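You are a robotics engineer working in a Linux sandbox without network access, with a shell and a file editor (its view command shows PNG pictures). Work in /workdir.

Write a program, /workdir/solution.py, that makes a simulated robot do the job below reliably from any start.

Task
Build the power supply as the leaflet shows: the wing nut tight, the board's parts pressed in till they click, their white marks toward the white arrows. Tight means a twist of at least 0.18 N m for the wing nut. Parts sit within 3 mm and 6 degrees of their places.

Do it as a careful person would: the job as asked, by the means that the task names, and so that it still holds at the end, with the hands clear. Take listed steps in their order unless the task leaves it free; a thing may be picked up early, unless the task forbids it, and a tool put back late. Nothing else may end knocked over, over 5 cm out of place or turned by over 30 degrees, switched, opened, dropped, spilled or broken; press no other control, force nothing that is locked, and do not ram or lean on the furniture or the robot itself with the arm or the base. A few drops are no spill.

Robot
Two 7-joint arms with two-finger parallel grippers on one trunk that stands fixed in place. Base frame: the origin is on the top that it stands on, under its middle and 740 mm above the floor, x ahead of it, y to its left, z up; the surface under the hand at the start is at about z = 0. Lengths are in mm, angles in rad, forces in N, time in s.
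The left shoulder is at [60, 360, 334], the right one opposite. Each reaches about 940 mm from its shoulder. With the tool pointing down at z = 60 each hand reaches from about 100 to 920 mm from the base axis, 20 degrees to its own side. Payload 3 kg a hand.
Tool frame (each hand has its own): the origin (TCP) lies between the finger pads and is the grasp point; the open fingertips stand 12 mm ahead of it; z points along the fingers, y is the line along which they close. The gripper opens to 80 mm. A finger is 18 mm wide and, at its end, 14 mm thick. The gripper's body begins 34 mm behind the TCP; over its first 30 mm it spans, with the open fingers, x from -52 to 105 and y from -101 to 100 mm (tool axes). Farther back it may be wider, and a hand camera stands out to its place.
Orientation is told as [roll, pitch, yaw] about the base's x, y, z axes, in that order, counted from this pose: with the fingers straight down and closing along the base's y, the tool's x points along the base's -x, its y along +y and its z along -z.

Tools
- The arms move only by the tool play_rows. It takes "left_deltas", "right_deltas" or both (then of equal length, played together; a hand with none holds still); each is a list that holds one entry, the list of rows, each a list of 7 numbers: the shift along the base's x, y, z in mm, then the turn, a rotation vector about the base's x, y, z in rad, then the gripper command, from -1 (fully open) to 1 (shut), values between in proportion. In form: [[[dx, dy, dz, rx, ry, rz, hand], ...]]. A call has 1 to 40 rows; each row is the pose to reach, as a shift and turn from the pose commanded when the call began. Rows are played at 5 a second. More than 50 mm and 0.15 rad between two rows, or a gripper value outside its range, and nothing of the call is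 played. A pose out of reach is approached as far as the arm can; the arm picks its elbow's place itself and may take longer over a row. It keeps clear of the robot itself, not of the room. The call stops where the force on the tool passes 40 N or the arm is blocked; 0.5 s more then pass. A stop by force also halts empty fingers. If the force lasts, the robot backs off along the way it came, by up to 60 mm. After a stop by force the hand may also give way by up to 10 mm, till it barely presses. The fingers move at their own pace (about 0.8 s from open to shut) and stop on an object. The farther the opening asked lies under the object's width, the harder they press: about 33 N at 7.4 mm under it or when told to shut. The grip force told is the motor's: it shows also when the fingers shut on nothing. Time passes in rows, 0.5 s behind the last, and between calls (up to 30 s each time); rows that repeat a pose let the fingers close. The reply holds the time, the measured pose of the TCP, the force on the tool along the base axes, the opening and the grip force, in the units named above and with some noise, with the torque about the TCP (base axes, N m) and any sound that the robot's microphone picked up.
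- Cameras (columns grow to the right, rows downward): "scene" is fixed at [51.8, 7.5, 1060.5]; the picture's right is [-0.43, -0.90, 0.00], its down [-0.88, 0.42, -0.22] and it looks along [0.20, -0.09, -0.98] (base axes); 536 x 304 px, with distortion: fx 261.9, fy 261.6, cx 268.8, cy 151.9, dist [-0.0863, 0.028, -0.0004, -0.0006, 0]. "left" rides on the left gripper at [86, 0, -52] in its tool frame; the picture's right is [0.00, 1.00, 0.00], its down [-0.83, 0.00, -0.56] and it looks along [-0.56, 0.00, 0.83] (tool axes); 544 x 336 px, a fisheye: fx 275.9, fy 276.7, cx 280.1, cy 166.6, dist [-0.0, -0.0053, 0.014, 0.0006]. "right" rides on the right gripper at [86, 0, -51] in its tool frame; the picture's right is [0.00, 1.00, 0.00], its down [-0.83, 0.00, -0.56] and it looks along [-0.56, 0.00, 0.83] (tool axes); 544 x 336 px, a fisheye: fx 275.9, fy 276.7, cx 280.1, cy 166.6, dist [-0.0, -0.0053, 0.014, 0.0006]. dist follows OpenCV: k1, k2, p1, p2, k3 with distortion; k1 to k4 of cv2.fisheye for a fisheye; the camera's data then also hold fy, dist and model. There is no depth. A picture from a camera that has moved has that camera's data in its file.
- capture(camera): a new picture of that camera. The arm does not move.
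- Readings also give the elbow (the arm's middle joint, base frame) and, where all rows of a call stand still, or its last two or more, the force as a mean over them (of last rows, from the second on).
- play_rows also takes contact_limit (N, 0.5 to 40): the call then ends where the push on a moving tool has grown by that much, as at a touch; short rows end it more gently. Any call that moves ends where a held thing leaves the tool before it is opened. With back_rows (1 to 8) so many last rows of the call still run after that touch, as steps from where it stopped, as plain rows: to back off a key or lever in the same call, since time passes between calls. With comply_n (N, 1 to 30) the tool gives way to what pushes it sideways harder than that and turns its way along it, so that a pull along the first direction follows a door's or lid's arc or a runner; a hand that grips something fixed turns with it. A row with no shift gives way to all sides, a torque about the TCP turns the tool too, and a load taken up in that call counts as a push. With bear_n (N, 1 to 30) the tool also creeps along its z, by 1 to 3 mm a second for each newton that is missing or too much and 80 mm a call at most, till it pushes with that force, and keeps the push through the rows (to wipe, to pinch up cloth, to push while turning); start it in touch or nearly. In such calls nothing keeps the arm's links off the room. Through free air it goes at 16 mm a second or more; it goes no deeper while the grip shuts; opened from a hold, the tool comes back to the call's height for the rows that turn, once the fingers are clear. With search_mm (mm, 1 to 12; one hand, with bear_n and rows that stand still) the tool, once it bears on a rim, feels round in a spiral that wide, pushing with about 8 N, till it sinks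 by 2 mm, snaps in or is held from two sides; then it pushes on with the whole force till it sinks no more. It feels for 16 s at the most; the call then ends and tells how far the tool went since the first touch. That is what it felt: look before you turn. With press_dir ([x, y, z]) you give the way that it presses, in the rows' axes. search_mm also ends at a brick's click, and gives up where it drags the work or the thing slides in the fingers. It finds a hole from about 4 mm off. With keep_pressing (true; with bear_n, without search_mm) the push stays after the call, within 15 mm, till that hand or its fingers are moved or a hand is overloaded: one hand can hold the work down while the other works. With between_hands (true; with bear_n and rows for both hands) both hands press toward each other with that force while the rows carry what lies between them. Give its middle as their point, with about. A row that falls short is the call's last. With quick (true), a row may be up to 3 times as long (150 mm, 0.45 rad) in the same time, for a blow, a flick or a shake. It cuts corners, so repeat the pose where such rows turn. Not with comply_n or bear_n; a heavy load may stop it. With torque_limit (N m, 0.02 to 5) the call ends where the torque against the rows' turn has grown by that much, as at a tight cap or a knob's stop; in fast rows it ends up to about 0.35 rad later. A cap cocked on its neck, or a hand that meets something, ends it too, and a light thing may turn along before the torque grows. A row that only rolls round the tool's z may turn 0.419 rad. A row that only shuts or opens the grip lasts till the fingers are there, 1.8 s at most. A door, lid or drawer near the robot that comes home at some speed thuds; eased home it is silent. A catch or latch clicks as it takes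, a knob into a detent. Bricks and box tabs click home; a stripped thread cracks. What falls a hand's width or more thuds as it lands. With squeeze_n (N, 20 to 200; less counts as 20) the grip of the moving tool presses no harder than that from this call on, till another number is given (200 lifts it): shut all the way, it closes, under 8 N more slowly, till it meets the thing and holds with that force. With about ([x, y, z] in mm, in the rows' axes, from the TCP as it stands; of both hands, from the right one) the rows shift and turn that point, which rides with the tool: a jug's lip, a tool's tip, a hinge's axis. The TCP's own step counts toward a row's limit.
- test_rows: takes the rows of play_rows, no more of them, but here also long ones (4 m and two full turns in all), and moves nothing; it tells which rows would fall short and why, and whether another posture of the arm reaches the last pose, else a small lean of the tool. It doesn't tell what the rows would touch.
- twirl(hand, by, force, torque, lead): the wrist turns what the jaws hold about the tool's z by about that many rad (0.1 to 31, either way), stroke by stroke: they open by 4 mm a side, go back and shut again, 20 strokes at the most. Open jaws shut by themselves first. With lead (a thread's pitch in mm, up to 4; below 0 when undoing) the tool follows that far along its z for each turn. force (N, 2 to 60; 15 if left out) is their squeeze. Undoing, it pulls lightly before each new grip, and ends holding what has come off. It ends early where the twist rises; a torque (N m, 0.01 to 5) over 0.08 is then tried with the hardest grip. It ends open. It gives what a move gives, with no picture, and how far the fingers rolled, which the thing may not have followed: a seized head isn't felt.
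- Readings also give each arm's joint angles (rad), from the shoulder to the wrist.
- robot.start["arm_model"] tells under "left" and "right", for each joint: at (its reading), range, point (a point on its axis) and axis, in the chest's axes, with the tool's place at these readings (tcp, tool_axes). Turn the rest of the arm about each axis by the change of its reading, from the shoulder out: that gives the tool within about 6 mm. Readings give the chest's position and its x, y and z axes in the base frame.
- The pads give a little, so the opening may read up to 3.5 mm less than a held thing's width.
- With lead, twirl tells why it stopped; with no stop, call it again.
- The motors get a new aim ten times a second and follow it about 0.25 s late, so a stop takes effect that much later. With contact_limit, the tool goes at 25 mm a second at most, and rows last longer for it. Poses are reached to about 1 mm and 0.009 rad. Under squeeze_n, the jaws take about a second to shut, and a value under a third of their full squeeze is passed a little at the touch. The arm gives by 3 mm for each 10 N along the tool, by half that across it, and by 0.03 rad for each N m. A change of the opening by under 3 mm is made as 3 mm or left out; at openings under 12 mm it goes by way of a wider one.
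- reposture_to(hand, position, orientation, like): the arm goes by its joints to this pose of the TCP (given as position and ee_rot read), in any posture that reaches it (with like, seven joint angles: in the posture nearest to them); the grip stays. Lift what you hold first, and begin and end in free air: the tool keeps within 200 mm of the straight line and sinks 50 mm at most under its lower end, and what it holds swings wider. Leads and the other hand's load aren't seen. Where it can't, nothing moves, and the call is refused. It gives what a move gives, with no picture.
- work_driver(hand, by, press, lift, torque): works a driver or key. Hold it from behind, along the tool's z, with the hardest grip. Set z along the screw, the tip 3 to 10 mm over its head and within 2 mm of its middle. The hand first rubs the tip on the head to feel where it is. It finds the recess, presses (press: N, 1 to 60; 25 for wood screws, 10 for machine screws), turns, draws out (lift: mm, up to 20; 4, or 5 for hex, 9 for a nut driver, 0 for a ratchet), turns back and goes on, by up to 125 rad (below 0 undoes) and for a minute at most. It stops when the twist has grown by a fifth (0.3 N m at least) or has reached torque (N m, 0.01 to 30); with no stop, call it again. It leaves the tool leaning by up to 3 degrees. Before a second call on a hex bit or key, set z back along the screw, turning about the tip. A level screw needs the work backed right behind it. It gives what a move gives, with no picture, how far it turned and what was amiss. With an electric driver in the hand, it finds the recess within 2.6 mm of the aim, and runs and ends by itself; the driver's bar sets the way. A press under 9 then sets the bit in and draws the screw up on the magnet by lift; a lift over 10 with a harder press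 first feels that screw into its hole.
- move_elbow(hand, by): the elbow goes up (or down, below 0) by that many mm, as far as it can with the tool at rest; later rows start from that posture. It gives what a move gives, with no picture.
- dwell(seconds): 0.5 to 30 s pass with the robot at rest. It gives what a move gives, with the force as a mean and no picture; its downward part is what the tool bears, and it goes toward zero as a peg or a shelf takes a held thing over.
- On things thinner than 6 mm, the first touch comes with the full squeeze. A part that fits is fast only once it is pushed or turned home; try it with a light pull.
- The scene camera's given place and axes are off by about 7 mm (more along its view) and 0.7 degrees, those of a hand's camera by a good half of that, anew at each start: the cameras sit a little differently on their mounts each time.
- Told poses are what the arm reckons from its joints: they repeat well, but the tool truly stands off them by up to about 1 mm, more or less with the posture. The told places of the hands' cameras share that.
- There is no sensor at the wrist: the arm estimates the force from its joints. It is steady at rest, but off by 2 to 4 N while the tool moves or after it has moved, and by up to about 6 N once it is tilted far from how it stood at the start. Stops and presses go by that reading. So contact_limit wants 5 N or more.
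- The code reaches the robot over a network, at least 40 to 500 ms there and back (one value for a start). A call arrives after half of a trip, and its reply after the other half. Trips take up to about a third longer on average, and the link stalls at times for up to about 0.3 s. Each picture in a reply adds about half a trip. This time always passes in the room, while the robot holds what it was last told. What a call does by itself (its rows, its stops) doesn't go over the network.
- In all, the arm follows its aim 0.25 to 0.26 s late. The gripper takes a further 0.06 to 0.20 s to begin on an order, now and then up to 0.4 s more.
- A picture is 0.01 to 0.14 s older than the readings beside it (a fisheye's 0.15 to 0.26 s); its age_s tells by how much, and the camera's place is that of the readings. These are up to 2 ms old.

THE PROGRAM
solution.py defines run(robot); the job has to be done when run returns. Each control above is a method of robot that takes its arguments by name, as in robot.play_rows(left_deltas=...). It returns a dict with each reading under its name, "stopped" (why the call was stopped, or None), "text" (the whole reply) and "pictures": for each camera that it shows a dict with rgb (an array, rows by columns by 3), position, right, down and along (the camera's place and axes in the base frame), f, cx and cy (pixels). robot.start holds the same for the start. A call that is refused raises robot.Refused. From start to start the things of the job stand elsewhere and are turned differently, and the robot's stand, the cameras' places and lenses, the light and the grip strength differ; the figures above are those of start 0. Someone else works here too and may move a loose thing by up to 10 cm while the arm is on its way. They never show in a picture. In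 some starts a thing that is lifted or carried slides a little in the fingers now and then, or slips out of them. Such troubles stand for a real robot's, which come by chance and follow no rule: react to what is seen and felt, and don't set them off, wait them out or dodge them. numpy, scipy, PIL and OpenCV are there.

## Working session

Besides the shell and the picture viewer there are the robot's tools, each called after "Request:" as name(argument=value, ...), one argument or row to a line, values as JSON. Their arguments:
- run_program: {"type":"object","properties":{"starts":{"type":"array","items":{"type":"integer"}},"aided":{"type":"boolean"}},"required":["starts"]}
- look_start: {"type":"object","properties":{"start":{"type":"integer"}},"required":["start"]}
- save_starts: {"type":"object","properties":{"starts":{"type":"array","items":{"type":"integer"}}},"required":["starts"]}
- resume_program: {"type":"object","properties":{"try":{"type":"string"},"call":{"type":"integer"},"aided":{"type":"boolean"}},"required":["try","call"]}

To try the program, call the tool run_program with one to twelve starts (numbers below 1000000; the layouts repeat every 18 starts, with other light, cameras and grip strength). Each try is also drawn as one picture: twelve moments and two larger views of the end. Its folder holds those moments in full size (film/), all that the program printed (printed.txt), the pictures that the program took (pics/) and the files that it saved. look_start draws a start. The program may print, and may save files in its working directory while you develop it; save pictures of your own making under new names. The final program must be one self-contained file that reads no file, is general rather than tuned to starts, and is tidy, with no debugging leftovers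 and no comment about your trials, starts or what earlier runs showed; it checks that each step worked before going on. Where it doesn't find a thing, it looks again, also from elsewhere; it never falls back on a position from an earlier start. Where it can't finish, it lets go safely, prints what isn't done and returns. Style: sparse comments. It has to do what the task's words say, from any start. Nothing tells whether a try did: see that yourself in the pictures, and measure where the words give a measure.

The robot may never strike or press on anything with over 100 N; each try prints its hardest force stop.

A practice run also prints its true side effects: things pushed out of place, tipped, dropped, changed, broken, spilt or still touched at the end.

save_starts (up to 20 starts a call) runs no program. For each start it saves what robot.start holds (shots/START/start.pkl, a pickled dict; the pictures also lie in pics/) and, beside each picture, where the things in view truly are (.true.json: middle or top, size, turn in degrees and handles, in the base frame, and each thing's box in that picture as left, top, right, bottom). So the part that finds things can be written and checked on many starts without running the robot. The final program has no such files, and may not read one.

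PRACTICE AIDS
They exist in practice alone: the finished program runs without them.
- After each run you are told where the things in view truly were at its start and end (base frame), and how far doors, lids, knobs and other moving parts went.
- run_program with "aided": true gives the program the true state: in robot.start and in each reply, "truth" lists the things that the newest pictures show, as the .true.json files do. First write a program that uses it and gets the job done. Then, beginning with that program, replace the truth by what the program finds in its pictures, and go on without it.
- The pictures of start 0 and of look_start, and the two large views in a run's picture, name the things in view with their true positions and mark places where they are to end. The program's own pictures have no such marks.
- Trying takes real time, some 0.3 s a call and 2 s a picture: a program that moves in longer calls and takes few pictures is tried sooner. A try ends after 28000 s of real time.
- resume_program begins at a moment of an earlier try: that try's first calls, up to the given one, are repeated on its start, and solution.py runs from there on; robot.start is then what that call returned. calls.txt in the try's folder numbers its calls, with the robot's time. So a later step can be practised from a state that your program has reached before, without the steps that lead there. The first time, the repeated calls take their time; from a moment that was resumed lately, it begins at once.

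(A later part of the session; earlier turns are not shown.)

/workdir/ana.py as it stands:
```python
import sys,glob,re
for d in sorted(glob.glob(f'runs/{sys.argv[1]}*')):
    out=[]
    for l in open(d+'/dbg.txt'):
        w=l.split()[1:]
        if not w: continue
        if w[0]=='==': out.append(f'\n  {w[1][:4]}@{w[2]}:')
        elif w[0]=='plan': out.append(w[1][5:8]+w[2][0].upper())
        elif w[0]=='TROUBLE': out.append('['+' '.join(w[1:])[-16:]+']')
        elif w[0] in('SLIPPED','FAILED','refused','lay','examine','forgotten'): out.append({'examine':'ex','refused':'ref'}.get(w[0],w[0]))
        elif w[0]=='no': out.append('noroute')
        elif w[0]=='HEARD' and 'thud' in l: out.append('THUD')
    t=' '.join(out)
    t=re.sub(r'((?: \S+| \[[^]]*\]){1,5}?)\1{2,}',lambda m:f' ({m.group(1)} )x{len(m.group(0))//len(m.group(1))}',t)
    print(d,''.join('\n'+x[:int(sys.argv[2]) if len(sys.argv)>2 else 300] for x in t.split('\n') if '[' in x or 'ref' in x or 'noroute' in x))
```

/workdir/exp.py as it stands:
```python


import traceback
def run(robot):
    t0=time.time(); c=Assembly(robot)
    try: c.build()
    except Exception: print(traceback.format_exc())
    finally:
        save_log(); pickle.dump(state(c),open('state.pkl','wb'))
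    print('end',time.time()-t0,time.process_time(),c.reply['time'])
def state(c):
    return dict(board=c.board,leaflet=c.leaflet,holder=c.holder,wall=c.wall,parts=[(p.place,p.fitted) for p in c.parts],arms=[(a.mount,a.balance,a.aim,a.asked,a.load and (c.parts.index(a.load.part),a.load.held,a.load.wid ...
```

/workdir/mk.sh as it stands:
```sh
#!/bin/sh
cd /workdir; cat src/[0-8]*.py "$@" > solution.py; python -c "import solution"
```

Request:
run_program(
  starts=[39,40,41,42],
  aided=true,
)

```text
start 39: the program ran to its end; ended at 1614 s after 815 calls; force stops 0; side effects: none; picture: runs/040_start39/film.png
truly, at the start (base frame, mm): transformer seat middle [196.0, 264.0, 8.0], turned 125.0 degrees; toroid transformer middle [353.0, 283.0, 14.0], turned 166.0 degrees; clamp disc middle [564.0, 366.0, 8.0], turned 171.0 degrees; wing nut middle [308.0, 378.0, 7.0], turned -143.0 degrees; can capacitor middle [546.0, -396.0, 13.0], turned 60.0 degrees; can capacitor middle [175.0, -266.0, 13.0], turned 97.0 degrees; regulator card middle [317.0, -275.0, 35.0], turned -83.0 degrees; heat sink middle [447.0, -44.0, 11.0], turned 81.0 degrees; cartridge fuse middle [431.0, -164.0, 5.0], turned -176.0 degrees; plug-in relay middle [441.0, -286.0, 14.0], turned -178.0 degrees; pointer knob middle [533.0, -322.0, 10.0], turned 170.0 degrees; terminal plug middle [235.0, -24.0, 8.0], turned 67.0 degrees; power supply leaflet middle [590.0, -12.0, 133.0], turned -92.0 degrees; parts holder middle [323.0, -303.0, 11.0], turned -83.0 degrees
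truly, at the end (base frame, mm): transformer seat middle [335.0, 133.0, 16.0], turned 3.0 degrees; toroid transformer middle [334.0, 134.0, 26.0], turned 104.0 degrees; clamp disc middle [335.0, 133.0, 41.0], turned 80.0 degrees; wing nut middle [334.0, 134.0, 57.0], turned -43.0 degrees; can capacitor middle [371.0, 4.0, 40.0], turned -89.0 degrees; can capacitor middle [370.0, 56.0, 40.0], turned -90.0 degrees; regulator card middle [368.0, -48.0, 41.0], turned -90.0 degrees; heat sink middle [371.0, -102.0, 31.0], turned 90.0 degrees; cartridge fuse middle [298.0, 56.0, 30.0], turned 90.0 degrees; plug-in relay middle [299.0, 4.0, 36.0], turned -90.0 degrees; pointer knob middle [299.0, -48.0, 35.0], turned -91.0 degrees; terminal plug middle [299.0, -103.0, 31.0], turned -89.0 degrees
The power supply is built.
end 926.4235093593597 196.46743291 1613.9

start 40: the program ran to its end; ended at 1879 s after 1025 calls; force stops 0; side effects: none; picture: runs/040_start40/film.png
truly, at the start (base frame, mm): transformer seat middle [399.0, 422.0, 8.0], turned -179.0 degrees; toroid transformer middle [259.0, 367.0, 14.0], turned -52.0 degrees; clamp disc middle [375.0, 259.0, 8.0], turned -73.0 degrees; wing nut middle [218.0, -11.0, 7.0], turned 73.0 degrees; can capacitor middle [526.0, -177.0, 13.0], turned 146.0 degrees; can capacitor middle [520.0, 9.0, 13.0], turned 159.0 degrees; regulator card middle [346.0, -266.0, 35.0], turned -83.0 degrees; heat sink middle [592.0, -216.0, 11.0], turned -62.0 degrees; cartridge fuse middle [540.0, -403.0, 5.0], turned 98.0 degrees; plug-in relay middle [504.0, -131.0, 14.0], turned 96.0 degrees; pointer knob middle [502.0, -314.0, 10.0], turned 93.0 degrees; terminal plug middle [259.0, -197.0, 8.0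], turned 52.0 degrees; power supply leaflet middle [672.0, 56.0, 133.0], turned -90.0 degrees; parts holder middle [352.0, -293.0, 11.0], turned -83.0 degrees; power supply chassis middle [385.0, 20.0, 30.0], turned -90.0 degrees
truly, at the end (base frame, mm): transformer seat middle [386.0, 132.0, 16.0], turned 63.0 degrees; toroid transformer middle [386.0, 131.0, 26.0], turned -141.0 degrees; clamp disc middle [386.0, 132.0, 41.0], turned 79.0 degrees; wing nut middle [385.0, 132.0, 57.0], turned 107.0 degrees; can capacitor middle [421.0, 2.0, 40.0], turned -90.0 degrees; can capacitor middle [421.0, 54.0, 40.0], turned -91.0 degrees; regulator card middle [419.0, -50.0, 41.0], turned -90.0 degrees; heat sink middle [421.0, -104.0, 31.0], turned 90.0 degrees; cartridge fuse middle [349.0, 55.0, 30.0], turned -90.0 degrees; plug-in relay middle [349.0, 2.0, 36.0], turned -90.0 degrees; pointer knob middle [349.0, -50.0, 35.0], turned -90.0 degrees; terminal plug middle [349.0, -104.0, 31.0], turned -90.0 degrees
The power supply is built.
end 1191.6301469802856 348.951282966 1879.0

start 41: the program ran to its end; ended at 1388 s after 846 calls; force stops 0; side effects: none; picture: runs/040_start41/film.png
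truly, at the start (base frame, mm): transformer seat middle [207.0, 229.0, 8.0], turned 120.0 degrees; toroid transformer middle [634.0, 255.0, 14.0], turned -22.0 degrees; clamp disc middle [421.0, 231.0, 8.0], turned 20.0 degrees; wing nut middle [348.0, 172.0, 7.0], turned 151.0 degrees; can capacitor middle [235.0, -334.0, 13.0], turned 40.0 degrees; can capacitor middle [545.0, -388.0, 13.0], turned 52.0 degrees; regulator card middle [357.0, -316.0, 35.0], turned -90.0 degrees; heat sink middle [467.0, -228.0, 11.0], turned 105.0 degrees; cartridge fuse middle [294.0, -508.0, 5.0], turned -121.0 degrees; plug-in relay middle [536.0, -451.0, 14.0], turned -32.0 degrees; pointer knob middle [293.0, -378.0, 10.0], turned 29.0 degrees; terminal plug middle [264.0, -240.0, 8.0], turned 166.0 degrees; parts holder middle [360.0, -344.0, 11.0], turned -90.0 degrees; power supply leaflet middle [662.0, -74.0, 133.0], turned -89.0 degrees; power supply chassis middle [385.0, -30.0, 30.0], turned -90.0 degrees
truly, at the end (base frame, mm): transformer seat middle [386.0, 82.0, 16.0], turned 0.0 degrees; toroid transformer middle [386.0, 82.0, 26.0], turned 98.0 degrees; clamp disc middle [386.0, 82.0, 41.0], turned -70.0 degrees; wing nut middle [385.0, 82.0, 57.0], turned -71.0 degrees; can capacitor middle [421.0, 4.0, 40.0], turned -91.0 degrees; can capacitor middle [421.0, -48.0, 40.0], turned -90.0 degrees; regulator card middle [419.0, -99.0, 41.0], turned -90.0 degrees; heat sink middle [421.0, -154.0, 31.0], turned 90.0 degrees; cartridge fuse middle [349.0, 5.0, 30.0], turned 90.0 degrees; plug-in relay middle [349.0, -48.0, 36.0], turned -90.0 degrees; pointer knob middle [349.0, -100.0, 35.0], turned -90.0 degrees; terminal plug middle [349.0, -154.0, 31.0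], turned -90.0 degrees
The power supply is built.
end 877.6684098243713 208.581427457 1388.0

start 42: the program ran to its end; ended at 1539 s after 855 calls; force stops 0; side effects: none; picture: runs/040_start42/film.png
truly, at the start (base frame, mm): transformer seat middle [324.0, 280.0, 8.0], turned 96.0 degrees; toroid transformer middle [468.0, 117.0, 14.0], turned 2.0 degrees; clamp disc middle [281.0, 155.0, 8.0], turned 129.0 degrees; wing nut middle [505.0, 262.0, 7.0], turned -94.0 degrees; can capacitor middle [475.0, -100.0, 13.0], turned -162.0 degrees; can capacitor middle [436.0, -535.0, 13.0], turned -134.0 degrees; regulator card middle [291.0, -369.0, 35.0], turned -91.0 degrees; heat sink middle [188.0, -112.0, 11.0], turned -29.0 degrees; cartridge fuse middle [350.0, -468.0, 5.0], turned -77.0 degrees; plug-in relay middle [357.0, -592.0, 14.0], turned 65.0 degrees; pointer knob middle [488.0, -379.0, 10.0], turned -71.0 degrees; terminal plug middle [254.0, -530.0, 8.0], turned 105.0 degrees; power supply leaflet middle [617.0, -63.0, 133.0], turned -89.0 degrees; parts holder middle [294.0, -397.0, 11.0], turned -91.0 degrees; power supply chassis middle [335.0, -80.0, 30.0], turned -90.0 degrees
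truly, at the end (base frame, mm): toroid transformer middle [335.0, 33.0, 26.0], turned -30.0 degrees; clamp disc middle [335.0, 33.0, 41.0], turned 67.0 degrees; can capacitor middle [371.0, -46.0, 40.0], turned -91.0 degrees; can capacitor middle [371.0, -98.0, 40.0], turned -90.0 degrees; regulator card middle [369.0, -149.0, 41.0], turned -90.0 degrees; heat sink middle [371.0, -204.0, 31.0], turned 90.0 degrees; cartridge fuse middle [299.0, -46.0, 30.0], turned -90.0 degrees; plug-in relay middle [299.0, -98.0, 36.0], turned -90.0 degrees; pointer knob middle [299.0, -150.0, 35.0], turned -93.0 degrees; terminal plug middle [299.0, -204.0, 31.0], turned -91.0 degrees; dial plate middle [345.0, 1020.0, 24.0], turned -180.0 degrees; peg board middle [345.0, 965.0, 11.0], turned -90.0 degrees
The power supply is built.
end 930.6307094097137 220.4693457 1538.5
```

```bash
cd /workdir; for s in 39 40 41 42; do echo "--- $s"; grep -h "== \|left at\|proud\|PROUD\| press \|HEARD\|TROUBLE" runs/040_start$s/dbg.txt | sed -n '/== capacitor/,$p' | cut -c1-130 | grep -v "^  . PROUD"; done | head -190
```

```text
--- 39
  . == capacitor 86 632.7
  . left at 3.16 False
  . proud 0.78 1.44 (array([ 0.06,  0.4 , -1.19]), -90.0, 0)
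  . HEARD ['heard: snap']
  . press 2.03 [-0.1   0.11] [ -6.5 -11.9  31.2] 24.1 ['heard: snap']
  . == capacitor 116 827.7
  . left at 3.3 False
  . proud 0.89 1.82 (array([-0.37, -0.45, -0.97]), -89.0, 0)
  . HEARD ['heard: snap']
  . press 1.96 [-0.24  0.39] [-6.2  7.1 30.6] 23.8 ['heard: snap']
  . == card 135 941.1
  . left at 2.0 False
  . proud 0.72 1.32 (array([ 3.  , -0.04, -2.07]), -90.0, 0)
  . HEARD ['heard: snap']
  . press -0.85 [-1.39  0.45] [-4.4 -4.6 28.2] 43.5 ['heard: snap']
  . == sink 140 1028.1
  . HEARD ['heard: snap']
  . press 0.2 [-0.19 -0.15] [-4.9 11.  29.5] 20.1 ['heard: snap']
  . proud 0.85 0.53 (array([-0.02, -0.83,  0.52]), 90.0, 0)
  . press -0.6 [0.03 0.04] [-3.7  9.1 30.5] 20.1 []
  . == fuse 155 1153.6
  . left at 3.16 False
  . proud 0.74 2.38 (array([ 0.77, -0.14, -3.41]), 90.0, 1)
  . HEARD ['heard: snap']
  . press -1.44 [-0.31 -0.28] [-4.7 -7.4 28.6] 9.2 ['heard: snap']
  . == relay 160 1239.2
  . HEARD ['heard: snap']
  . left at 0.21 True
  . proud 0.77 0.08 (array([-0.2 , -0.7 , -0.33]), -90.0, 2)
  . press -1.63 [-0.65 -0.  ] [-3.   5.1 30.7] 27.1 []
  . == knob 174 1374.2
  . left at 3.12 False
  . proud 0.75 1.26 (array([-0.33, -0.45, -0.5 ]), -90.0, 0)
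  . HEARD ['heard: snap']
  . press 1.47 [-1.05 -0.08] [-2.9 -5.2 30.8] 22.9 ['heard: snap']
  . == plug 180 1468.0
  . HEARD ['heard: snap']
  . left at 0.1 True
  . proud 0.79 1.12 (array([-0.08,  0.43,  0.38]), -89.0, 1)
  . press -0.63 [-1.   -0.78] [-3.8  8.9 28.7] 23.2 []
--- 40
  . == capacitor 202 881.9
  . left at 3.29 False
  . proud 0.81 0.86 (array([-0.36, -0.5 , -1.24]), -90.0, 0)
  . HEARD ['heard: snap']
  . press -0.47 [0.28 0.76] [-7.1 -6.8 28.3] 23.3 ['heard: snap']
  . == capacitor 215 988.4
  . left at 3.18 False
  . proud 0.82 -0.4 (array([ 0.46, -0.72, -1.37]), -89.0, 0)
  . HEARD ['heard: snap']
  . press 0.43 [-1.29 -0.16] [-6.5  2.  29.9] 22.9 ['heard: snap']
  . == card 234 1080.8
  . left at 3.07 False
  . proud 0.84 4.26 (array([ 1.6 ,  0.42, -3.61]), -90.0, 1)
  . HEARD ['heard: snap']
  . press -3.06 [-1.65  0.53] [-6.6 -5.6 26.8] 43.3 ['heard: snap']
  . == sink 239 1159.5
  . TROUBLE it slipped out of the jaws
  . press 0.42 [0.35 0.33] [-9.5  7.7 29.1] 20.2 []
  . press 0.42 [0.25 0.33] [-9.5  7.5 29.1] 20.2 []
  . TROUBLE it is the wrong end up
  . HEARD ['the right tool went since the first touch: [-0.3, -0.5, -1.1]', 'heard: snap', 'stopped in row 4 (right hand): it sank
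  . press 0.9 [0.81 0.35] [-13.6  -5.7  30. ] 20.0 []
  . proud 0.93 0.37 (array([-0.08, -0.29,  0.3 ]), 90.0, 0)
  . press -1.34 [1.16 0.16] [-11.7  -8.   31.2] 20.0 []
  . == fuse 299 1465.2
  . left at 2.3 False
  . proud 0.83 1.79 (array([-0.25,  0.29, -2.21]), -90.0, 1)
  . HEARD ['heard: snap']
  . press -0.8 [0.5  0.04] [-6.4 -8.9 27.8] 8.8 []
  . == relay 303 1525.7
  . HEARD ['heard: snap']
  . left at 1.13 True
  . proud 0.76 1.41 (array([ 0.77,  0.04, -0.48]), -90.0, 1)
  . press 0.26 [0.25 0.18] [-5.7  5.8 29.9] 27.3 []
  . == knob 328 1685.1
  . left at 2.92 False
  . proud 0.91 1.37 (array([-0.95, -0.36, -0.67]), -89.0, 0)
  . HEARD ['heard: snap']
  . press -0.39 [ 0.89 -0.01] [-7.2 -6.4 32. ] 22.7 ['heard: snap']
  . == plug 333 1747.5
  . HEARD ['heard: snap']
  . left at 0.86 True
  . proud 0.69 0.27 (array([ 0.46,  0.14, -1.34]), -90.0, 1)
  . press -0.62 [ 0.28 -0.15] [-5.6  6.7 29.6] 14.3 []
--- 41
  . == capacitor 83 498.2
  . left at 2.98 False
  . proud 0.85 0.9 (array([ 0.26, -0.05, -0.7 ]), -90.0, 0)
  . HEARD ['heard: snap']
  . press 1.79 [0.22 0.42] [-9.5 -9.5 30.8] 24.1 ['heard: snap']
  . == capacitor 126 695.2
  . left at 2.49 False
  . proud 0.83 1.55 (array([ 0.85, -0.39, -1.04]), -90.0, 0)
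  . HEARD ['heard: snap']
  . press 1.83 [-0.45 -0.03] [-7.5 10.1 29. ] 23.8 ['heard: snap']
  . == card 145 790.6
  . left at 1.9 False
  . proud 0.69 2.98 (array([ 2.26, -1.  , -1.67]), -90.0, 0)
  . HEARD ['heard: snap']
  . press -1.35 [-1.68  0.52] [-7.2 -4.4 30.4] 43.6 ['heard: snap']
  . == sink 151 861.3
  . press -0.15 [-0.67  0.53] [-6.4 13.7 29.6] 20.2 []
  . press -0.15 [-0.67  0.53] [-6.5 13.9 29.9] 20.2 []
  . TROUBLE it is the wrong end up
  . HEARD ['heard: snap', "stopped in row 13 (right hand): the force on the tool changed by as much as was asked; the commanded po
  . press 0.31 [-0.1  0.4] [-10.5  -6.2  29.7] 20.2 []
  . proud 0.84 0.59 (array([0.03, 0.34, 0.68]), 90.0, 0)
  . press -2.22 [0.61 0.44] [-9.8 -6.3 30.1] 20.2 []
  . == fuse 171 1011.0
  . HEARD ['heard: snap']
  . left at 1.94 True
  . proud 0.85 2.65 (array([-0.06, -1.22, -1.39]), 90.0, 0)
  . press 0.69 [-0.28  0.1 ] [-5.5 -9.1 27.7] 8.6 []
  . == relay 179 1082.5
  . HEARD ['heard: snap']
  . left at 0.41 True
  . proud 0.85 0.04 (array([ 0.46,  0.42, -0.24]), -90.0, 1)
  . press -0.93 [-0.09 -0.16] [-4.8  9.3 29.8] 27.4 []
  . == knob 192 1187.1
  . left at 2.78 False
  . proud 0.76 1.24 (array([-0.23, -0.93, -0.2 ]), -89.0, 0)
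  . HEARD ['heard: snap']
  . press 0.93 [-0.6   0.05] [-7.1 -5.5 29.5] 23.0 ['heard: snap']
  . == plug 198 1256.7
  . HEARD ['heard: snap']
  . left at 0.27 True
  . proud 0.87 0.05 (array([0.64, 0.36, 0.41]), -90.0, 1)
  . press -1.66 [ 0.29 -0.2 ] [-6.  13.3 30.7] 23.4 []
--- 42
  . == capacitor 71 509.1
  . left at 2.95 False
  . proud 0.78 3.14 (array([-0.27,  0.51, -0.99]), -91.0, 0)
  . HEARD ['heard: snap']
  . press 1.52 [-1.05  0.85] [-6.6  9.  30.2] 22.8 ['heard: snap']
  . == capacitor 105 661.2
  . left at 2.74 False
  . proud 0.83 1.77 (array([ 0.07,  0.5 , -1.17]), -90.0, 0)
  . HEARD ['heard: snap']
  . press 1.64 [-0.13 -0.09] [-8.3 13.7 30. ] 23.6 ['heard: snap']
  . == card 130 771.4
  . left at 2.68 False
  . proud 0.77 2.09 (array([ 2.04, -0.74, -1.66]), -90.0, 1)
  . HEARD ['heard: snap']
  . press -0.47 [ 0.58 -0.37] [-2.7 -7.4 29.9] 0.9 ['heard: snap']
  . == sink 136 867.5
  . HEARD ['heard: snap']
  . press 0.15 [0.47 0.04] [-5.4 16.3 30.5] 20.2 ['heard: snap']
  . proud 0.83 0.65 (array([-0.11,  0.05,  0.16]), 90.0, 0)
  . press -2.37 [-0.14  0.18] [-3.6 14.1 29.3] 20.2 []
  . == fuse 148 983.0
  . left at 2.33 False
  . proud 0.68 2.85 (array([ 0.32,  0.78, -1.96]), -90.0, 2)
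  . HEARD ['heard: snap']
  . press 0.2 [-0.25 -0.19] [-3.7 -7.5 29.2] 8.7 ['heard: snap']
  . == relay 153 1068.5
  . HEARD ['heard: snap']
  . left at 0.85 True
  . proud 0.8 1.38 (array([ 0.07,  0.44, -0.63]), -90.0, 1)
  . press -0.19 [0.04 0.46] [-3.1 13.2 29.8] 27.2 []
  . == knob 173 1204.8
  . left at 2.8 False
  . proud 0.91 1.11 (array([-0.01,  0.33, -0.91]), -93.0, 0)
  . HEARD ['heard: snap']
  . press 1.48 [-0.18 -0.14] [-4.2 14.7 29.6] 22.8 ['heard: snap']
  . == plug 205 1366.3
  . HEARD ['heard: snap']
  . left at 0.59 True
  . proud 0.68 0.21 (array([ 0.25,  0.13, -0.42]), -91.0, 1)
  . press -2.04 [0.2  0.16] [-3.6 15.3 29.1] 14.3 []
```

```bash
cd /workdir && for s in 39 41; do sed -n '/== plug/,$p' runs/040_start$s/dbg.txt | grep "creep\|left at\|press\|relieve" | cut -c1-130; done
```

```text
  . creep 7.6 [ 3.3 -2.4  4.2] []
  . creep 7.1 [ 2.7 -2.5  5.5] []
  . creep 7.1 [ 2.5 -1.7  6.7] []
  . creep 7.1 [ 1.9 -0.8  9.1] []
  . creep 7.1 [ 1.9 -0.8  9.2] []
  . creep 6.7 [ 1.5  0.3 11.3] []
  . creep 5.1 [ 2.6 -0.5  9.6] []
  . creep 5.1 [ 2.2  0.3 11.5] []
  . creep 5.1 [ 2.2  0.3 11.5] []
  . creep 4.6 [ 1.9  0.8 13.2] []
  . creep 4.6 [ 1.8  1.  14.1] []
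  . creep 4.0 [ 1.3  1.8 15.7] []
  . creep 3.9 [ 1.   2.1 16.5] []
  . creep 3.9 [ 0.3  2.6 17.8] []
  . creep 0.2 [ 0.5  0.  11.4] ['heard: snap']
  . relieve [ 1.8 -2.2  5.6]
  . left at 0.1 True
  . press -0.63 [-1.   -0.78] [-3.8  8.9 28.7] 23.2 []
  . relieve [0.2 1.2 8.8]
  . relieve [ 1.5 -0.7  3.7]
  . creep 7.87 [0.3 1.3 2.7] []
  . creep 7.57 [0.  1.6 4.3] []
  . creep 7.57 [-0.2  2.4  5.2] []
  . creep 7.57 [-0.8  3.4  7.4] []
  . creep 7.47 [-1.3  4.4  9.7] []
  . creep 7.47 [-1.2  4.3  9.6] []
  . creep 7.27 [-1.7  5.5 11.7] []
  . creep 5.47 [-1.3  3.9  9.4] []
  . creep 5.37 [-2.   5.1 12.1] []
  . creep 5.27 [-2.   5.1 12. ] []
  . creep 4.97 [-2.6  6.  13.8] []
  . creep 4.97 [-2.7  6.2 14.4] []
  . creep 4.57 [-3.   6.9 15.9] []
  . creep 4.47 [-3.4  7.1 16.7] []
  . creep 3.97 [-3.7  7.8 18.1] []
  . creep 3.87 [-3.9  8.2 18.9] []
  . creep 0.27 [-2.5  3.9 12.3] ['heard: snap']
  . relieve [-1.   1.2  6. ]
  . left at 0.27 True
  . press -1.66 [ 0.29 -0.2 ] [-6.  13.3 30.7] 23.4 []
  . relieve [-1.1  4.6 10. ]
  . relieve [0.  2.6 5.4]
```

```bash
cd /workdir && ./mk.sh exp.py && cp -r src old/src13b && rm -rf runs/039_start74/pics; df -h . | tail -1
```

```text
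/dev/vda        252G   13G   69G  16% /
```

Request:
run_program(
  starts=[44,63,68,47,35,48],
  aided=true,
)

```text
start 44: the program ran to its end; ended at 2275 s after 1055 calls; force stops 0; side effects: none; picture: runs/041_start44/film.png
truly, at the start (base frame, mm): transformer seat middle [105.0, 240.0, 8.0], turned 71.0 degrees; toroid transformer middle [356.0, 388.0, 14.0], turned 101.0 degrees; clamp disc middle [523.0, 229.0, 8.0], turned 156.0 degrees; wing nut middle [546.0, 353.0, 7.0], turned 16.0 degrees; can capacitor middle [73.0, -196.0, 13.0], turned 125.0 degrees; can capacitor middle [173.0, -281.0, 13.0], turned 105.0 degrees; regulator card middle [257.0, -267.0, 35.0], turned -90.0 degrees; heat sink middle [367.0, -266.0, 11.0], turned -99.0 degrees; cartridge fuse middle [306.0, -314.0, 5.0], turned -61.0 degrees; plug-in relay middle [269.0, -424.0, 19.0], turned -78.0 degrees; pointer knob middle [529.0, -375.0, 10.0], turned 44.0 degrees; terminal plug middle [174.0, -142.0, 8.0], turned -157.0 degrees; power supply leaflet middle [559.0, -47.0, 133.0], turned -84.0 degrees; parts holder middle [260.0, -295.0, 11.0], turned -90.0 degrees; power supply chassis middle [285.0, 20.0, 30.0], turned -90.0 degrees
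truly, at the end (base frame, mm): transformer seat middle [285.0, 130.0, 16.0], turned -16.0 degrees; toroid transformer middle [286.0, 131.0, 26.0], turned -10.0 degrees; clamp disc middle [285.0, 130.0, 41.0], turned -148.0 degrees; wing nut middle [285.0, 130.0, 57.0], turned 11.0 degrees; can capacitor middle [320.0, 52.0, 40.0], turned -90.0 degrees; can capacitor middle [320.0, 0.0, 40.0], turned -90.0 degrees; regulator card middle [318.0, -52.0, 41.0], turned -90.0 degrees; heat sink middle [320.0, -106.0, 31.0], turned 90.0 degrees; cartridge fuse middle [248.0, 53.0, 30.0], turned 90.0 degrees; plug-in relay middle [248.0, 0.0, 36.0], turned -90.0 degrees; pointer knob middle [248.0, -52.0, 35.0], turned -91.0 degrees; terminal plug middle [248.0, -106.0, 31.0], turned -90.0 degrees
The power supply is built.
end 1438.3088686466217 415.005443545 2275.1

start 63: the program ran to its end; ended at 1969 s after 967 calls; force stops 0; side effects: none; picture: runs/041_start63/film.png
truly, at the start (base frame, mm): transformer seat middle [497.0, 267.0, 8.0], turned 163.0 degrees; toroid transformer middle [165.0, -53.0, 14.0], turned -157.0 degrees; clamp disc middle [407.0, 179.0, 8.0], turned -177.0 degrees; wing nut middle [236.0, 272.0, 7.0], turned -85.0 degrees; can capacitor middle [200.0, -370.0, 13.0], turned -2.0 degrees; can capacitor middle [526.0, -211.0, 13.0], turned -94.0 degrees; regulator card middle [372.0, -384.0, 35.0], turned -89.0 degrees; heat sink middle [209.0, -532.0, 11.0], turned -147.0 degrees; cartridge fuse middle [452.0, -378.0, 5.0], turned 35.0 degrees; plug-in relay middle [516.0, -404.0, 14.0], turned 123.0 degrees; pointer knob middle [182.0, -261.0, 10.0], turned 102.0 degrees; terminal plug middle [344.0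, -499.0, 13.0], turned -2.0 degrees; parts holder middle [375.0, -412.0, 11.0], turned -89.0 degrees; power supply leaflet middle [667.0, -59.0, 133.0], turned -87.0 degrees; power supply chassis middle [385.0, -80.0, 30.0], turned -90.0 degrees
truly, at the end (base frame, mm): transformer seat middle [386.0, 33.0, 16.0], turned 74.0 degrees; toroid transformer middle [386.0, 33.0, 26.0], turned -97.0 degrees; clamp disc middle [386.0, 33.0, 41.0], turned 123.0 degrees; wing nut middle [385.0, 33.0, 57.0], turned -121.0 degrees; can capacitor middle [421.0, -97.0, 40.0], turned -89.0 degrees; can capacitor middle [421.0, -45.0, 40.0], turned -90.0 degrees; regulator card middle [419.0, -149.0, 41.0], turned -90.0 degrees; heat sink middle [421.0, -203.0, 31.0], turned 90.0 degrees; cartridge fuse middle [349.0, -45.0, 30.0], turned 90.0 degrees; plug-in relay middle [349.0, -97.0, 36.0], turned -90.0 degrees; pointer knob middle [349.0, -149.0, 35.0], turned -90.0 degrees; terminal plug middle [349.0, -204.0, 31.0], turned -90.0 degrees
The power supply is built.
end 1209.4998619556427 274.093333082 1968.6

start 68: the program ran to its end; ended at 1892 s after 841 calls; force stops 0; side effects: none; picture: runs/041_start68/film.png
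truly, at the start (base frame, mm): transformer seat middle [62.0, 188.0, 8.0], turned 59.0 degrees; toroid transformer middle [406.0, 319.0, 14.0], turned 89.0 degrees; clamp disc middle [423.0, 141.0, 8.0], turned 14.0 degrees; wing nut middle [264.0, 247.0, 7.0], turned -141.0 degrees; can capacitor middle [314.0, -419.0, 13.0], turned -78.0 degrees; can capacitor middle [405.0, -414.0, 13.0], turned -91.0 degrees; heat sink middle [301.0, -192.0, 11.0], turned -132.0 degrees; cartridge fuse middle [451.0, -232.0, 5.0], turned -152.0 degrees; plug-in relay middle [405.0, -62.0, 14.0], turned -43.0 degrees; pointer knob middle [391.0, -185.0, 10.0], turned 109.0 degrees; terminal plug middle [179.0, -171.0, 8.0], turned -141.0 degrees; power supply leaflet middle [579.0, 89.0, 133.0], turned -90.0 degrees; power supply chassis middle [285.0, 20.0, 30.0], turned -90.0 degrees
truly, at the end (base frame, mm): transformer seat middle [285.0, 131.0, 16.0], turned -1.0 degrees; toroid transformer middle [286.0, 131.0, 26.0], turned 57.0 degrees; clamp disc middle [285.0, 131.0, 41.0], turned -15.0 degrees; wing nut middle [285.0, 131.0, 57.0], turned 71.0 degrees; can capacitor middle [321.0, 1.0, 40.0], turned -90.0 degrees; can capacitor middle [321.0, 53.0, 40.0], turned -90.0 degrees; regulator card middle [319.0, -51.0, 41.0], turned -90.0 degrees; heat sink middle [321.0, -105.0, 31.0], turned 90.0 degrees; cartridge fuse middle [249.0, 54.0, 30.0], turned -90.0 degrees; plug-in relay middle [249.0, 1.0, 36.0], turned -90.0 degrees; pointer knob middle [249.0, -51.0, 35.0], turned -92.0 degrees; terminal plug middle [249.0, -105.0, 31.0], turned -90.0 degrees
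The power supply is built.
end 1138.2064933776855 252.507353832 1891.8

start 47: the program ran to its end; ended at 1782 s after 968 calls; force stops 0; side effects: none; picture: runs/041_start47/film.png
truly, at the start (base frame, mm): transformer seat middle [525.0, 260.0, 8.0], turned 55.0 degrees; toroid transformer middle [150.0, 178.0, 14.0], turned -3.0 degrees; clamp disc middle [325.0, 247.0, 8.0], turned -71.0 degrees; wing nut middle [345.0, 452.0, 7.0], turned 176.0 degrees; can capacitor middle [111.0, -62.0, 13.0], turned 112.0 degrees; can capacitor middle [122.0, -153.0, 13.0], turned -40.0 degrees; regulator card middle [257.0, -267.0, 35.0], turned -90.0 degrees; heat sink middle [411.0, -207.0, 11.0], turned -119.0 degrees; cartridge fuse middle [432.0, -95.0, 5.0], turned 48.0 degrees; plug-in relay middle [187.0, -221.0, 14.0], turned 88.0 degrees; pointer knob middle [322.0, -353.0, 10.0], turned -1.0 degrees; terminal plug middle [310.0, -278.0, 8.0], turned 8.0 degrees; power supply leaflet middle [562.0, -74.0, 133.0], turned -90.0 degrees; power supply chassis middle [285.0, 20.0, 30.0], turned -90.0 degrees; parts holder middle [260.0, -295.0, 11.0], turned -90.0 degrees
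truly, at the end (base frame, mm): transformer seat middle [283.0, 125.0, 16.0], turned -5.0 degrees; toroid transformer middle [284.0, 125.0, 26.0], turned -95.0 degrees; clamp disc middle [283.0, 125.0, 41.0], turned -159.0 degrees; wing nut middle [283.0, 126.0, 57.0], turned -163.0 degrees; can capacitor middle [320.0, -4.0, 40.0], turned -90.0 degrees; can capacitor middle [320.0, 48.0, 40.0], turned -89.0 degrees; regulator card middle [318.0, -57.0, 41.0], turned -90.0 degrees; heat sink middle [321.0, -110.0, 31.0], turned -90.0 degrees; cartridge fuse middle [248.0, 47.0, 30.0], turned -90.0 degrees; plug-in relay middle [248.0, -5.0, 36.0], turned -90.0 degrees; pointer knob middle [248.0, -57.0, 35.0], turned -88.0 degrees; terminal plug middle [249.0, -111.0, 31.0], turned -90.0 degrees
The power supply is built.
end 1240.6729080677032 313.378559242 1781.9

start 35: the program ran to its end; ended at 1812 s after 961 calls; force stops 0; side effects: none; picture: runs/041_start35/film.png
truly, at the start (base frame, mm): transformer seat middle [548.0, 364.0, 8.0], turned 52.0 degrees; toroid transformer middle [190.0, 65.0, 14.0], turned 58.0 degrees; clamp disc middle [407.0, 185.0, 8.0], turned 60.0 degrees; wing nut middle [502.0, 116.0, 7.0], turned 100.0 degrees; can capacitor middle [531.0, -111.0, 13.0], turned -102.0 degrees; can capacitor middle [580.0, -485.0, 13.0], turned -127.0 degrees; regulator card middle [353.0, -365.0, 35.0], turned -82.0 degrees; heat sink middle [254.0, -250.0, 11.0], turned 84.0 degrees; cartridge fuse middle [437.0, -440.0, 5.0], turned 13.0 degrees; plug-in relay middle [441.0, -329.0, 14.0], turned 150.0 degrees; pointer knob middle [189.0, -481.0, 10.0], turned -46.0 degrees; terminal plug middle [541.0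, -240.0, 8.0], turned 134.0 degrees; power supply leaflet middle [681.0, -71.0, 133.0], turned -90.0 degrees; parts holder middle [360.0, -392.0, 11.0], turned -82.0 degrees; power supply chassis middle [385.0, -80.0, 30.0], turned -90.0 degrees
truly, at the end (base frame, mm): transformer seat middle [386.0, 32.0, 16.0], turned -38.0 degrees; toroid transformer middle [386.0, 32.0, 26.0], turned 91.0 degrees; clamp disc middle [386.0, 33.0, 41.0], turned -34.0 degrees; wing nut middle [385.0, 33.0, 57.0], turned 118.0 degrees; can capacitor middle [421.0, -45.0, 40.0], turned -91.0 degrees; can capacitor middle [421.0, -97.0, 40.0], turned -89.0 degrees; regulator card middle [419.0, -149.0, 41.0], turned -90.0 degrees; heat sink middle [421.0, -203.0, 31.0], turned -90.0 degrees; cartridge fuse middle [349.0, -45.0, 30.0], turned 90.0 degrees; plug-in relay middle [349.0, -97.0, 36.0], turned -90.0 degrees; pointer knob middle [349.0, -149.0, 35.0], turned -90.0 degrees; terminal plug middle [349.0, -204.0, 31.0], turned -90.0 degrees
The power supply is built.
end 1200.771521806717 295.540827804 1811.6

start 48: the program ran to its end; ended at 1384 s after 791 calls; force stops 0; side effects: none; picture: runs/041_start48/film.png
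truly, at the start (base frame, mm): transformer seat middle [470.0, 257.0, 8.0], turned 76.0 degrees; toroid transformer middle [147.0, 75.0, 14.0], turned -115.0 degrees; clamp disc middle [305.0, 338.0, 8.0], turned 49.0 degrees; wing nut middle [305.0, 224.0, 7.0], turned -91.0 degrees; can capacitor middle [405.0, -196.0, 13.0], turned 121.0 degrees; can capacitor middle [403.0, -269.0, 13.0], turned 99.0 degrees; regulator card middle [307.0, -267.0, 35.0], turned -90.0 degrees; heat sink middle [207.0, -125.0, 11.0], turned -81.0 degrees; cartridge fuse middle [251.0, -306.0, 5.0], turned -82.0 degrees; plug-in relay middle [448.0, 80.0, 14.0], turned 104.0 degrees; pointer knob middle [417.0, -381.0, 10.0], turned 138.0 degrees; terminal plug middle [446.0, -35.0, 8.0], turned 164.0 degrees; power supply leaflet middle [617.0, -26.0, 133.0], turned -92.0 degrees
truly, at the end (base frame, mm): transformer seat middle [336.0, 131.0, 16.0], turned -42.0 degrees; toroid transformer middle [336.0, 131.0, 26.0], turned -145.0 degrees; clamp disc middle [336.0, 131.0, 41.0], turned -131.0 degrees; wing nut middle [335.0, 131.0, 57.0], turned 23.0 degrees; can capacitor middle [371.0, 1.0, 40.0], turned -89.0 degrees; can capacitor middle [371.0, 53.0, 40.0], turned -90.0 degrees; regulator card middle [369.0, -51.0, 41.0], turned -90.0 degrees; heat sink middle [371.0, -105.0, 31.0], turned 90.0 degrees; cartridge fuse middle [299.0, 53.0, 30.0], turned 90.0 degrees; plug-in relay middle [299.0, 1.0, 36.0], turned -90.0 degrees; pointer knob middle [299.0, -51.0, 35.0], turned -87.0 degrees; terminal plug middle [299.0, -105.0, 31.0], turned -90.0 degrees
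The power supply is built.
end 1010.8199908733368 232.366428381 1384.3
```

```bash
cd /workdir; python ana.py 041 150 | cut -c1-200; grep -h "proud" runs/041*/dbg.txt | awk '$4>1.2' | cut -c1-100; grep -c " fast " runs/04[01]*/dbg.txt; grep -h " twist " runs/041*/dbg.txt | cut -c1-100
```

```text
runs/041_start35 
  toro@42: fitL ref 
  capa@96: movR SLIPPED [ out of the jaws] movR lay hanL ref 
  sink@197: hanR [the wrong end up] 
  plug@261: hanR [slid in the jaws] ex THUD SLIPPED [ out of the jaws] hanR ref
runs/041_start44 
  seat@36: movR lay fitR [it has gone] [not where it was] fitR 
  capa@158: movR lay hanR [slid in the jaws] ex 
  capa@202: movL [slid in the jaws] ex 
runs/041_start47 
  capa@108: hanR ref 
  capa@126: hanR ref THUD SLIPPED [ out of the jaws] [thing on its way] hanR 
  sink@190: hanR [the wrong end up] [slid in the jaws] ex 
  knob@253: fitR [it has gone] [not where it was] fitR ref 
runs/041_start48 
  card@141: fitR ref ref 
  sink@146: hanR ref [the wrong end up] 
  fuse@167: movR lay ref fitR 
runs/041_start63 
  nut@65: movL [it has gone] [not where it was] movL lay staL lay fitL 
  capa@122: movR lay hanL ref 
  capa@147: movR lay fitL ref 
runs/041_start68 
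  nut@81: movL lay staL lay fitR [it has gone] [not where it was] fitR 
  capa@182: hanR [slid in the jaws] ex 
  plug@241: hanR ref
  . proud 0.77 2.64 (array([-0.12,  0.03, -1.04]), -90.0, 2)
runs/040_start39/dbg.txt:0
runs/040_start40/dbg.txt:0
runs/040_start41/dbg.txt:0
runs/040_start42/dbg.txt:0
runs/041_start35/dbg.txt:0
runs/041_start44/dbg.txt:0
runs/041_start47/dbg.txt:0
runs/041_start48/dbg.txt:0
runs/041_start63/dbg.txt:0
runs/041_start68/dbg.txt:0
  . twist 66.3 [0.27, 0.29, 0.32] 12.8 []
  . twist 93.57 [0.36, 0.6, 0.6] 13.1 []
  . twist 75.23 [0.18, 0.34, 0.33] 12.7 []
  . twist 110.19 [0.47, 0.78, 0.86] 13.3 []
  . twist 66.7 [0.28, 0.26, 0.44] 12.6 []
  . twist 104.64 [0.41, 0.76, 0.62] 13.1 []
  . twist 62.8 [0.19, 0.08, 0.24] 12.6 []
  . twist 98.21 [0.59, 0.58, 0.77] 13.2 []
  . twist 68.01 [0.07, 0.25, 0.15] 12.6 []
  . twist 100.5 [0.27, 0.42, 0.36] 13.2 []
  . twist 123.19 [0.27, 0.77, 0.74] 13.5 []
  . twist 45.61 [0.45, 0.47, 0.43] 12.6 []
```

```bash
cd /workdir && for f in runs/03[0-7]*/dbg.txt runs/04*/dbg.txt; do echo -n "$(echo $f | cut -c6-17) n=$(grep -c ' stroke ' $f) "; grep -h " twist " $f | sed 's/  . twist //; s/\[\]//' | tr '\n' '|' ; echo; done | grep "|" | cut -c1-220; grep -n "moment" src/50_arm.py
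```

```text
030_start18/ n=12 71.8 [0.4, 0.36, 0.45] 13.2 |107.61 [0.54, 0.69, 0.79] 13.6 |
030_start20/ n=13 66.98 [0.19, 0.29, 0.39] 12.5 |104.4 [0.53, 0.65, 0.73] 13.3 |
030_start21/ n=12 71.91 [0.16, 0.39, 0.57] 12.5 |111.39 [0.58, 0.84, 0.79] 13.3 |
030_start22/ n=12 73.8 [0.29, 0.35, 0.34] 12.8 |102.33 [0.58, 0.79, 0.72] 13.3 |
030_start23/ n=12 78.21 [0.24, 0.36, 0.4] 12.6 |103.08 [0.71, 0.78, 0.83] 13.2 |
030_start24/ n=12 76.38 [0.16, 0.33, 0.28] 12.8 |101.07 [0.46, 0.65, 0.64] 13.0 |
030_start25/ n=12 82.57 [0.21, 0.42, 0.49] 12.9 |112.42 [0.56, 0.7, 0.73] 13.3 |
030_start29/ n=12 75.29 [0.22, 0.39, 0.28] 12.5 |114.21 [0.41, 0.72, 0.85] 13.1 |
030_start30/ n=12 52.72 [0.26, 0.47, 0.25] 12.5 |73.23 [0.29, 0.54, 0.72] 12.8 |
030_start31/ n=12 48.53 [0.21, 0.3, 0.42] 12.7 |83.6 [0.52, 0.68, 0.89] 13.2 |
030_start33/ n=12 75.0 [0.3, 0.33, 0.43] 12.7 |99.36 [0.71, 0.78, 0.82] 13.0 |
031_start10/ n=12 83.43 [0.44, 0.41, 0.42] 13.2 |
031_start17/ n=12 55.35 [0.19, 0.36, 0.29] 12.6 |85.49 [0.43, 0.69, 0.84] 13.3 |
032_start34/ n=12 81.36 [0.34, 0.33, 0.4] 12.9 |104.11 [0.38, 0.72, 0.74] 13.1 |
032_start37/ n=12 51.69 [-0.02, 0.03, 0.1] 12.6 |95.4 [0.35, 0.44, 0.5] 13.3 |
032_start38/ n=12 72.6 [0.44, 0.52, 0.58] 13.0 |
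032_start45/ n=12 77.93 [0.39, 0.3, 0.37] 12.7 |101.53 [0.34, 0.57, 0.74] 13.1 |
032_start49/ n=12 69.1 [0.14, 0.3, 0.39] 12.5 |99.18 [0.59, 0.61, 0.72] 13.0 |
037_start50/ n=12 105.43 [0.34, 0.41, 0.6] 13.0 |
037_start56/ n=12 81.42 [0.32, 0.44, 0.42] 12.7 |105.09 [0.63, 0.75, 0.9] 13.0 |
037_start57/ n=12 76.78 [0.32, 0.44, 0.5] 12.7 |110.41 [0.72, 0.91, 0.99] 13.2 |
037_start61/ n=12 84.57 [0.45, 0.57, 0.6] 12.7 |
037_start62/ n=12 83.14 [0.77, 0.64, 0.8] 13.1 |
037_start65/ n=12 70.36 [0.27, 0.24, 0.2] 12.7 |95.23 [0.46, 0.48, 0.51] 13.3 |
040_start39/ n=12 78.33 [0.19, 0.52, 0.35] 12.9 |105.03 [0.57, 0.79, 0.77] 13.3 |
040_start40/ n=12 54.21 [0.07, 0.19, 0.12] 12.5 |70.88 [0.2, 0.19, 0.46] 12.5 |104.23 [0.21, 0.64, 0.76] 13.2 |
040_start41/ n=12 66.98 [0.34, 0.28, 0.4] 12.6 |103.08 [0.61, 0.77, 0.76] 13.3 |
040_start42/ n=12 65.72 [0.44, 0.4, 0.48] 12.6 |
041_start35/ n=12 66.3 [0.27, 0.29, 0.32] 12.8 |93.57 [0.36, 0.6, 0.6] 13.1 |
041_start44/ n=12 75.23 [0.18, 0.34, 0.33] 12.7 |110.19 [0.47, 0.78, 0.86] 13.3 |
041_start47/ n=12 66.7 [0.28, 0.26, 0.44] 12.6 |104.64 [0.41, 0.76, 0.62] 13.1 |
041_start48/ n=12 62.8 [0.19, 0.08, 0.24] 12.6 |98.21 [0.59, 0.58, 0.77] 13.2 |
041_start63/ n=12 68.01 [0.07, 0.25, 0.15] 12.6 |100.5 [0.27, 0.42, 0.36] 13.2 |123.19 [0.27, 0.77, 0.74] 13.5 |
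041_start68/ n=12 45.61 [0.45, 0.47, 0.43] 12.6 |
66:        self.moment = np.array(reply[self.hand + "_moment"])
```

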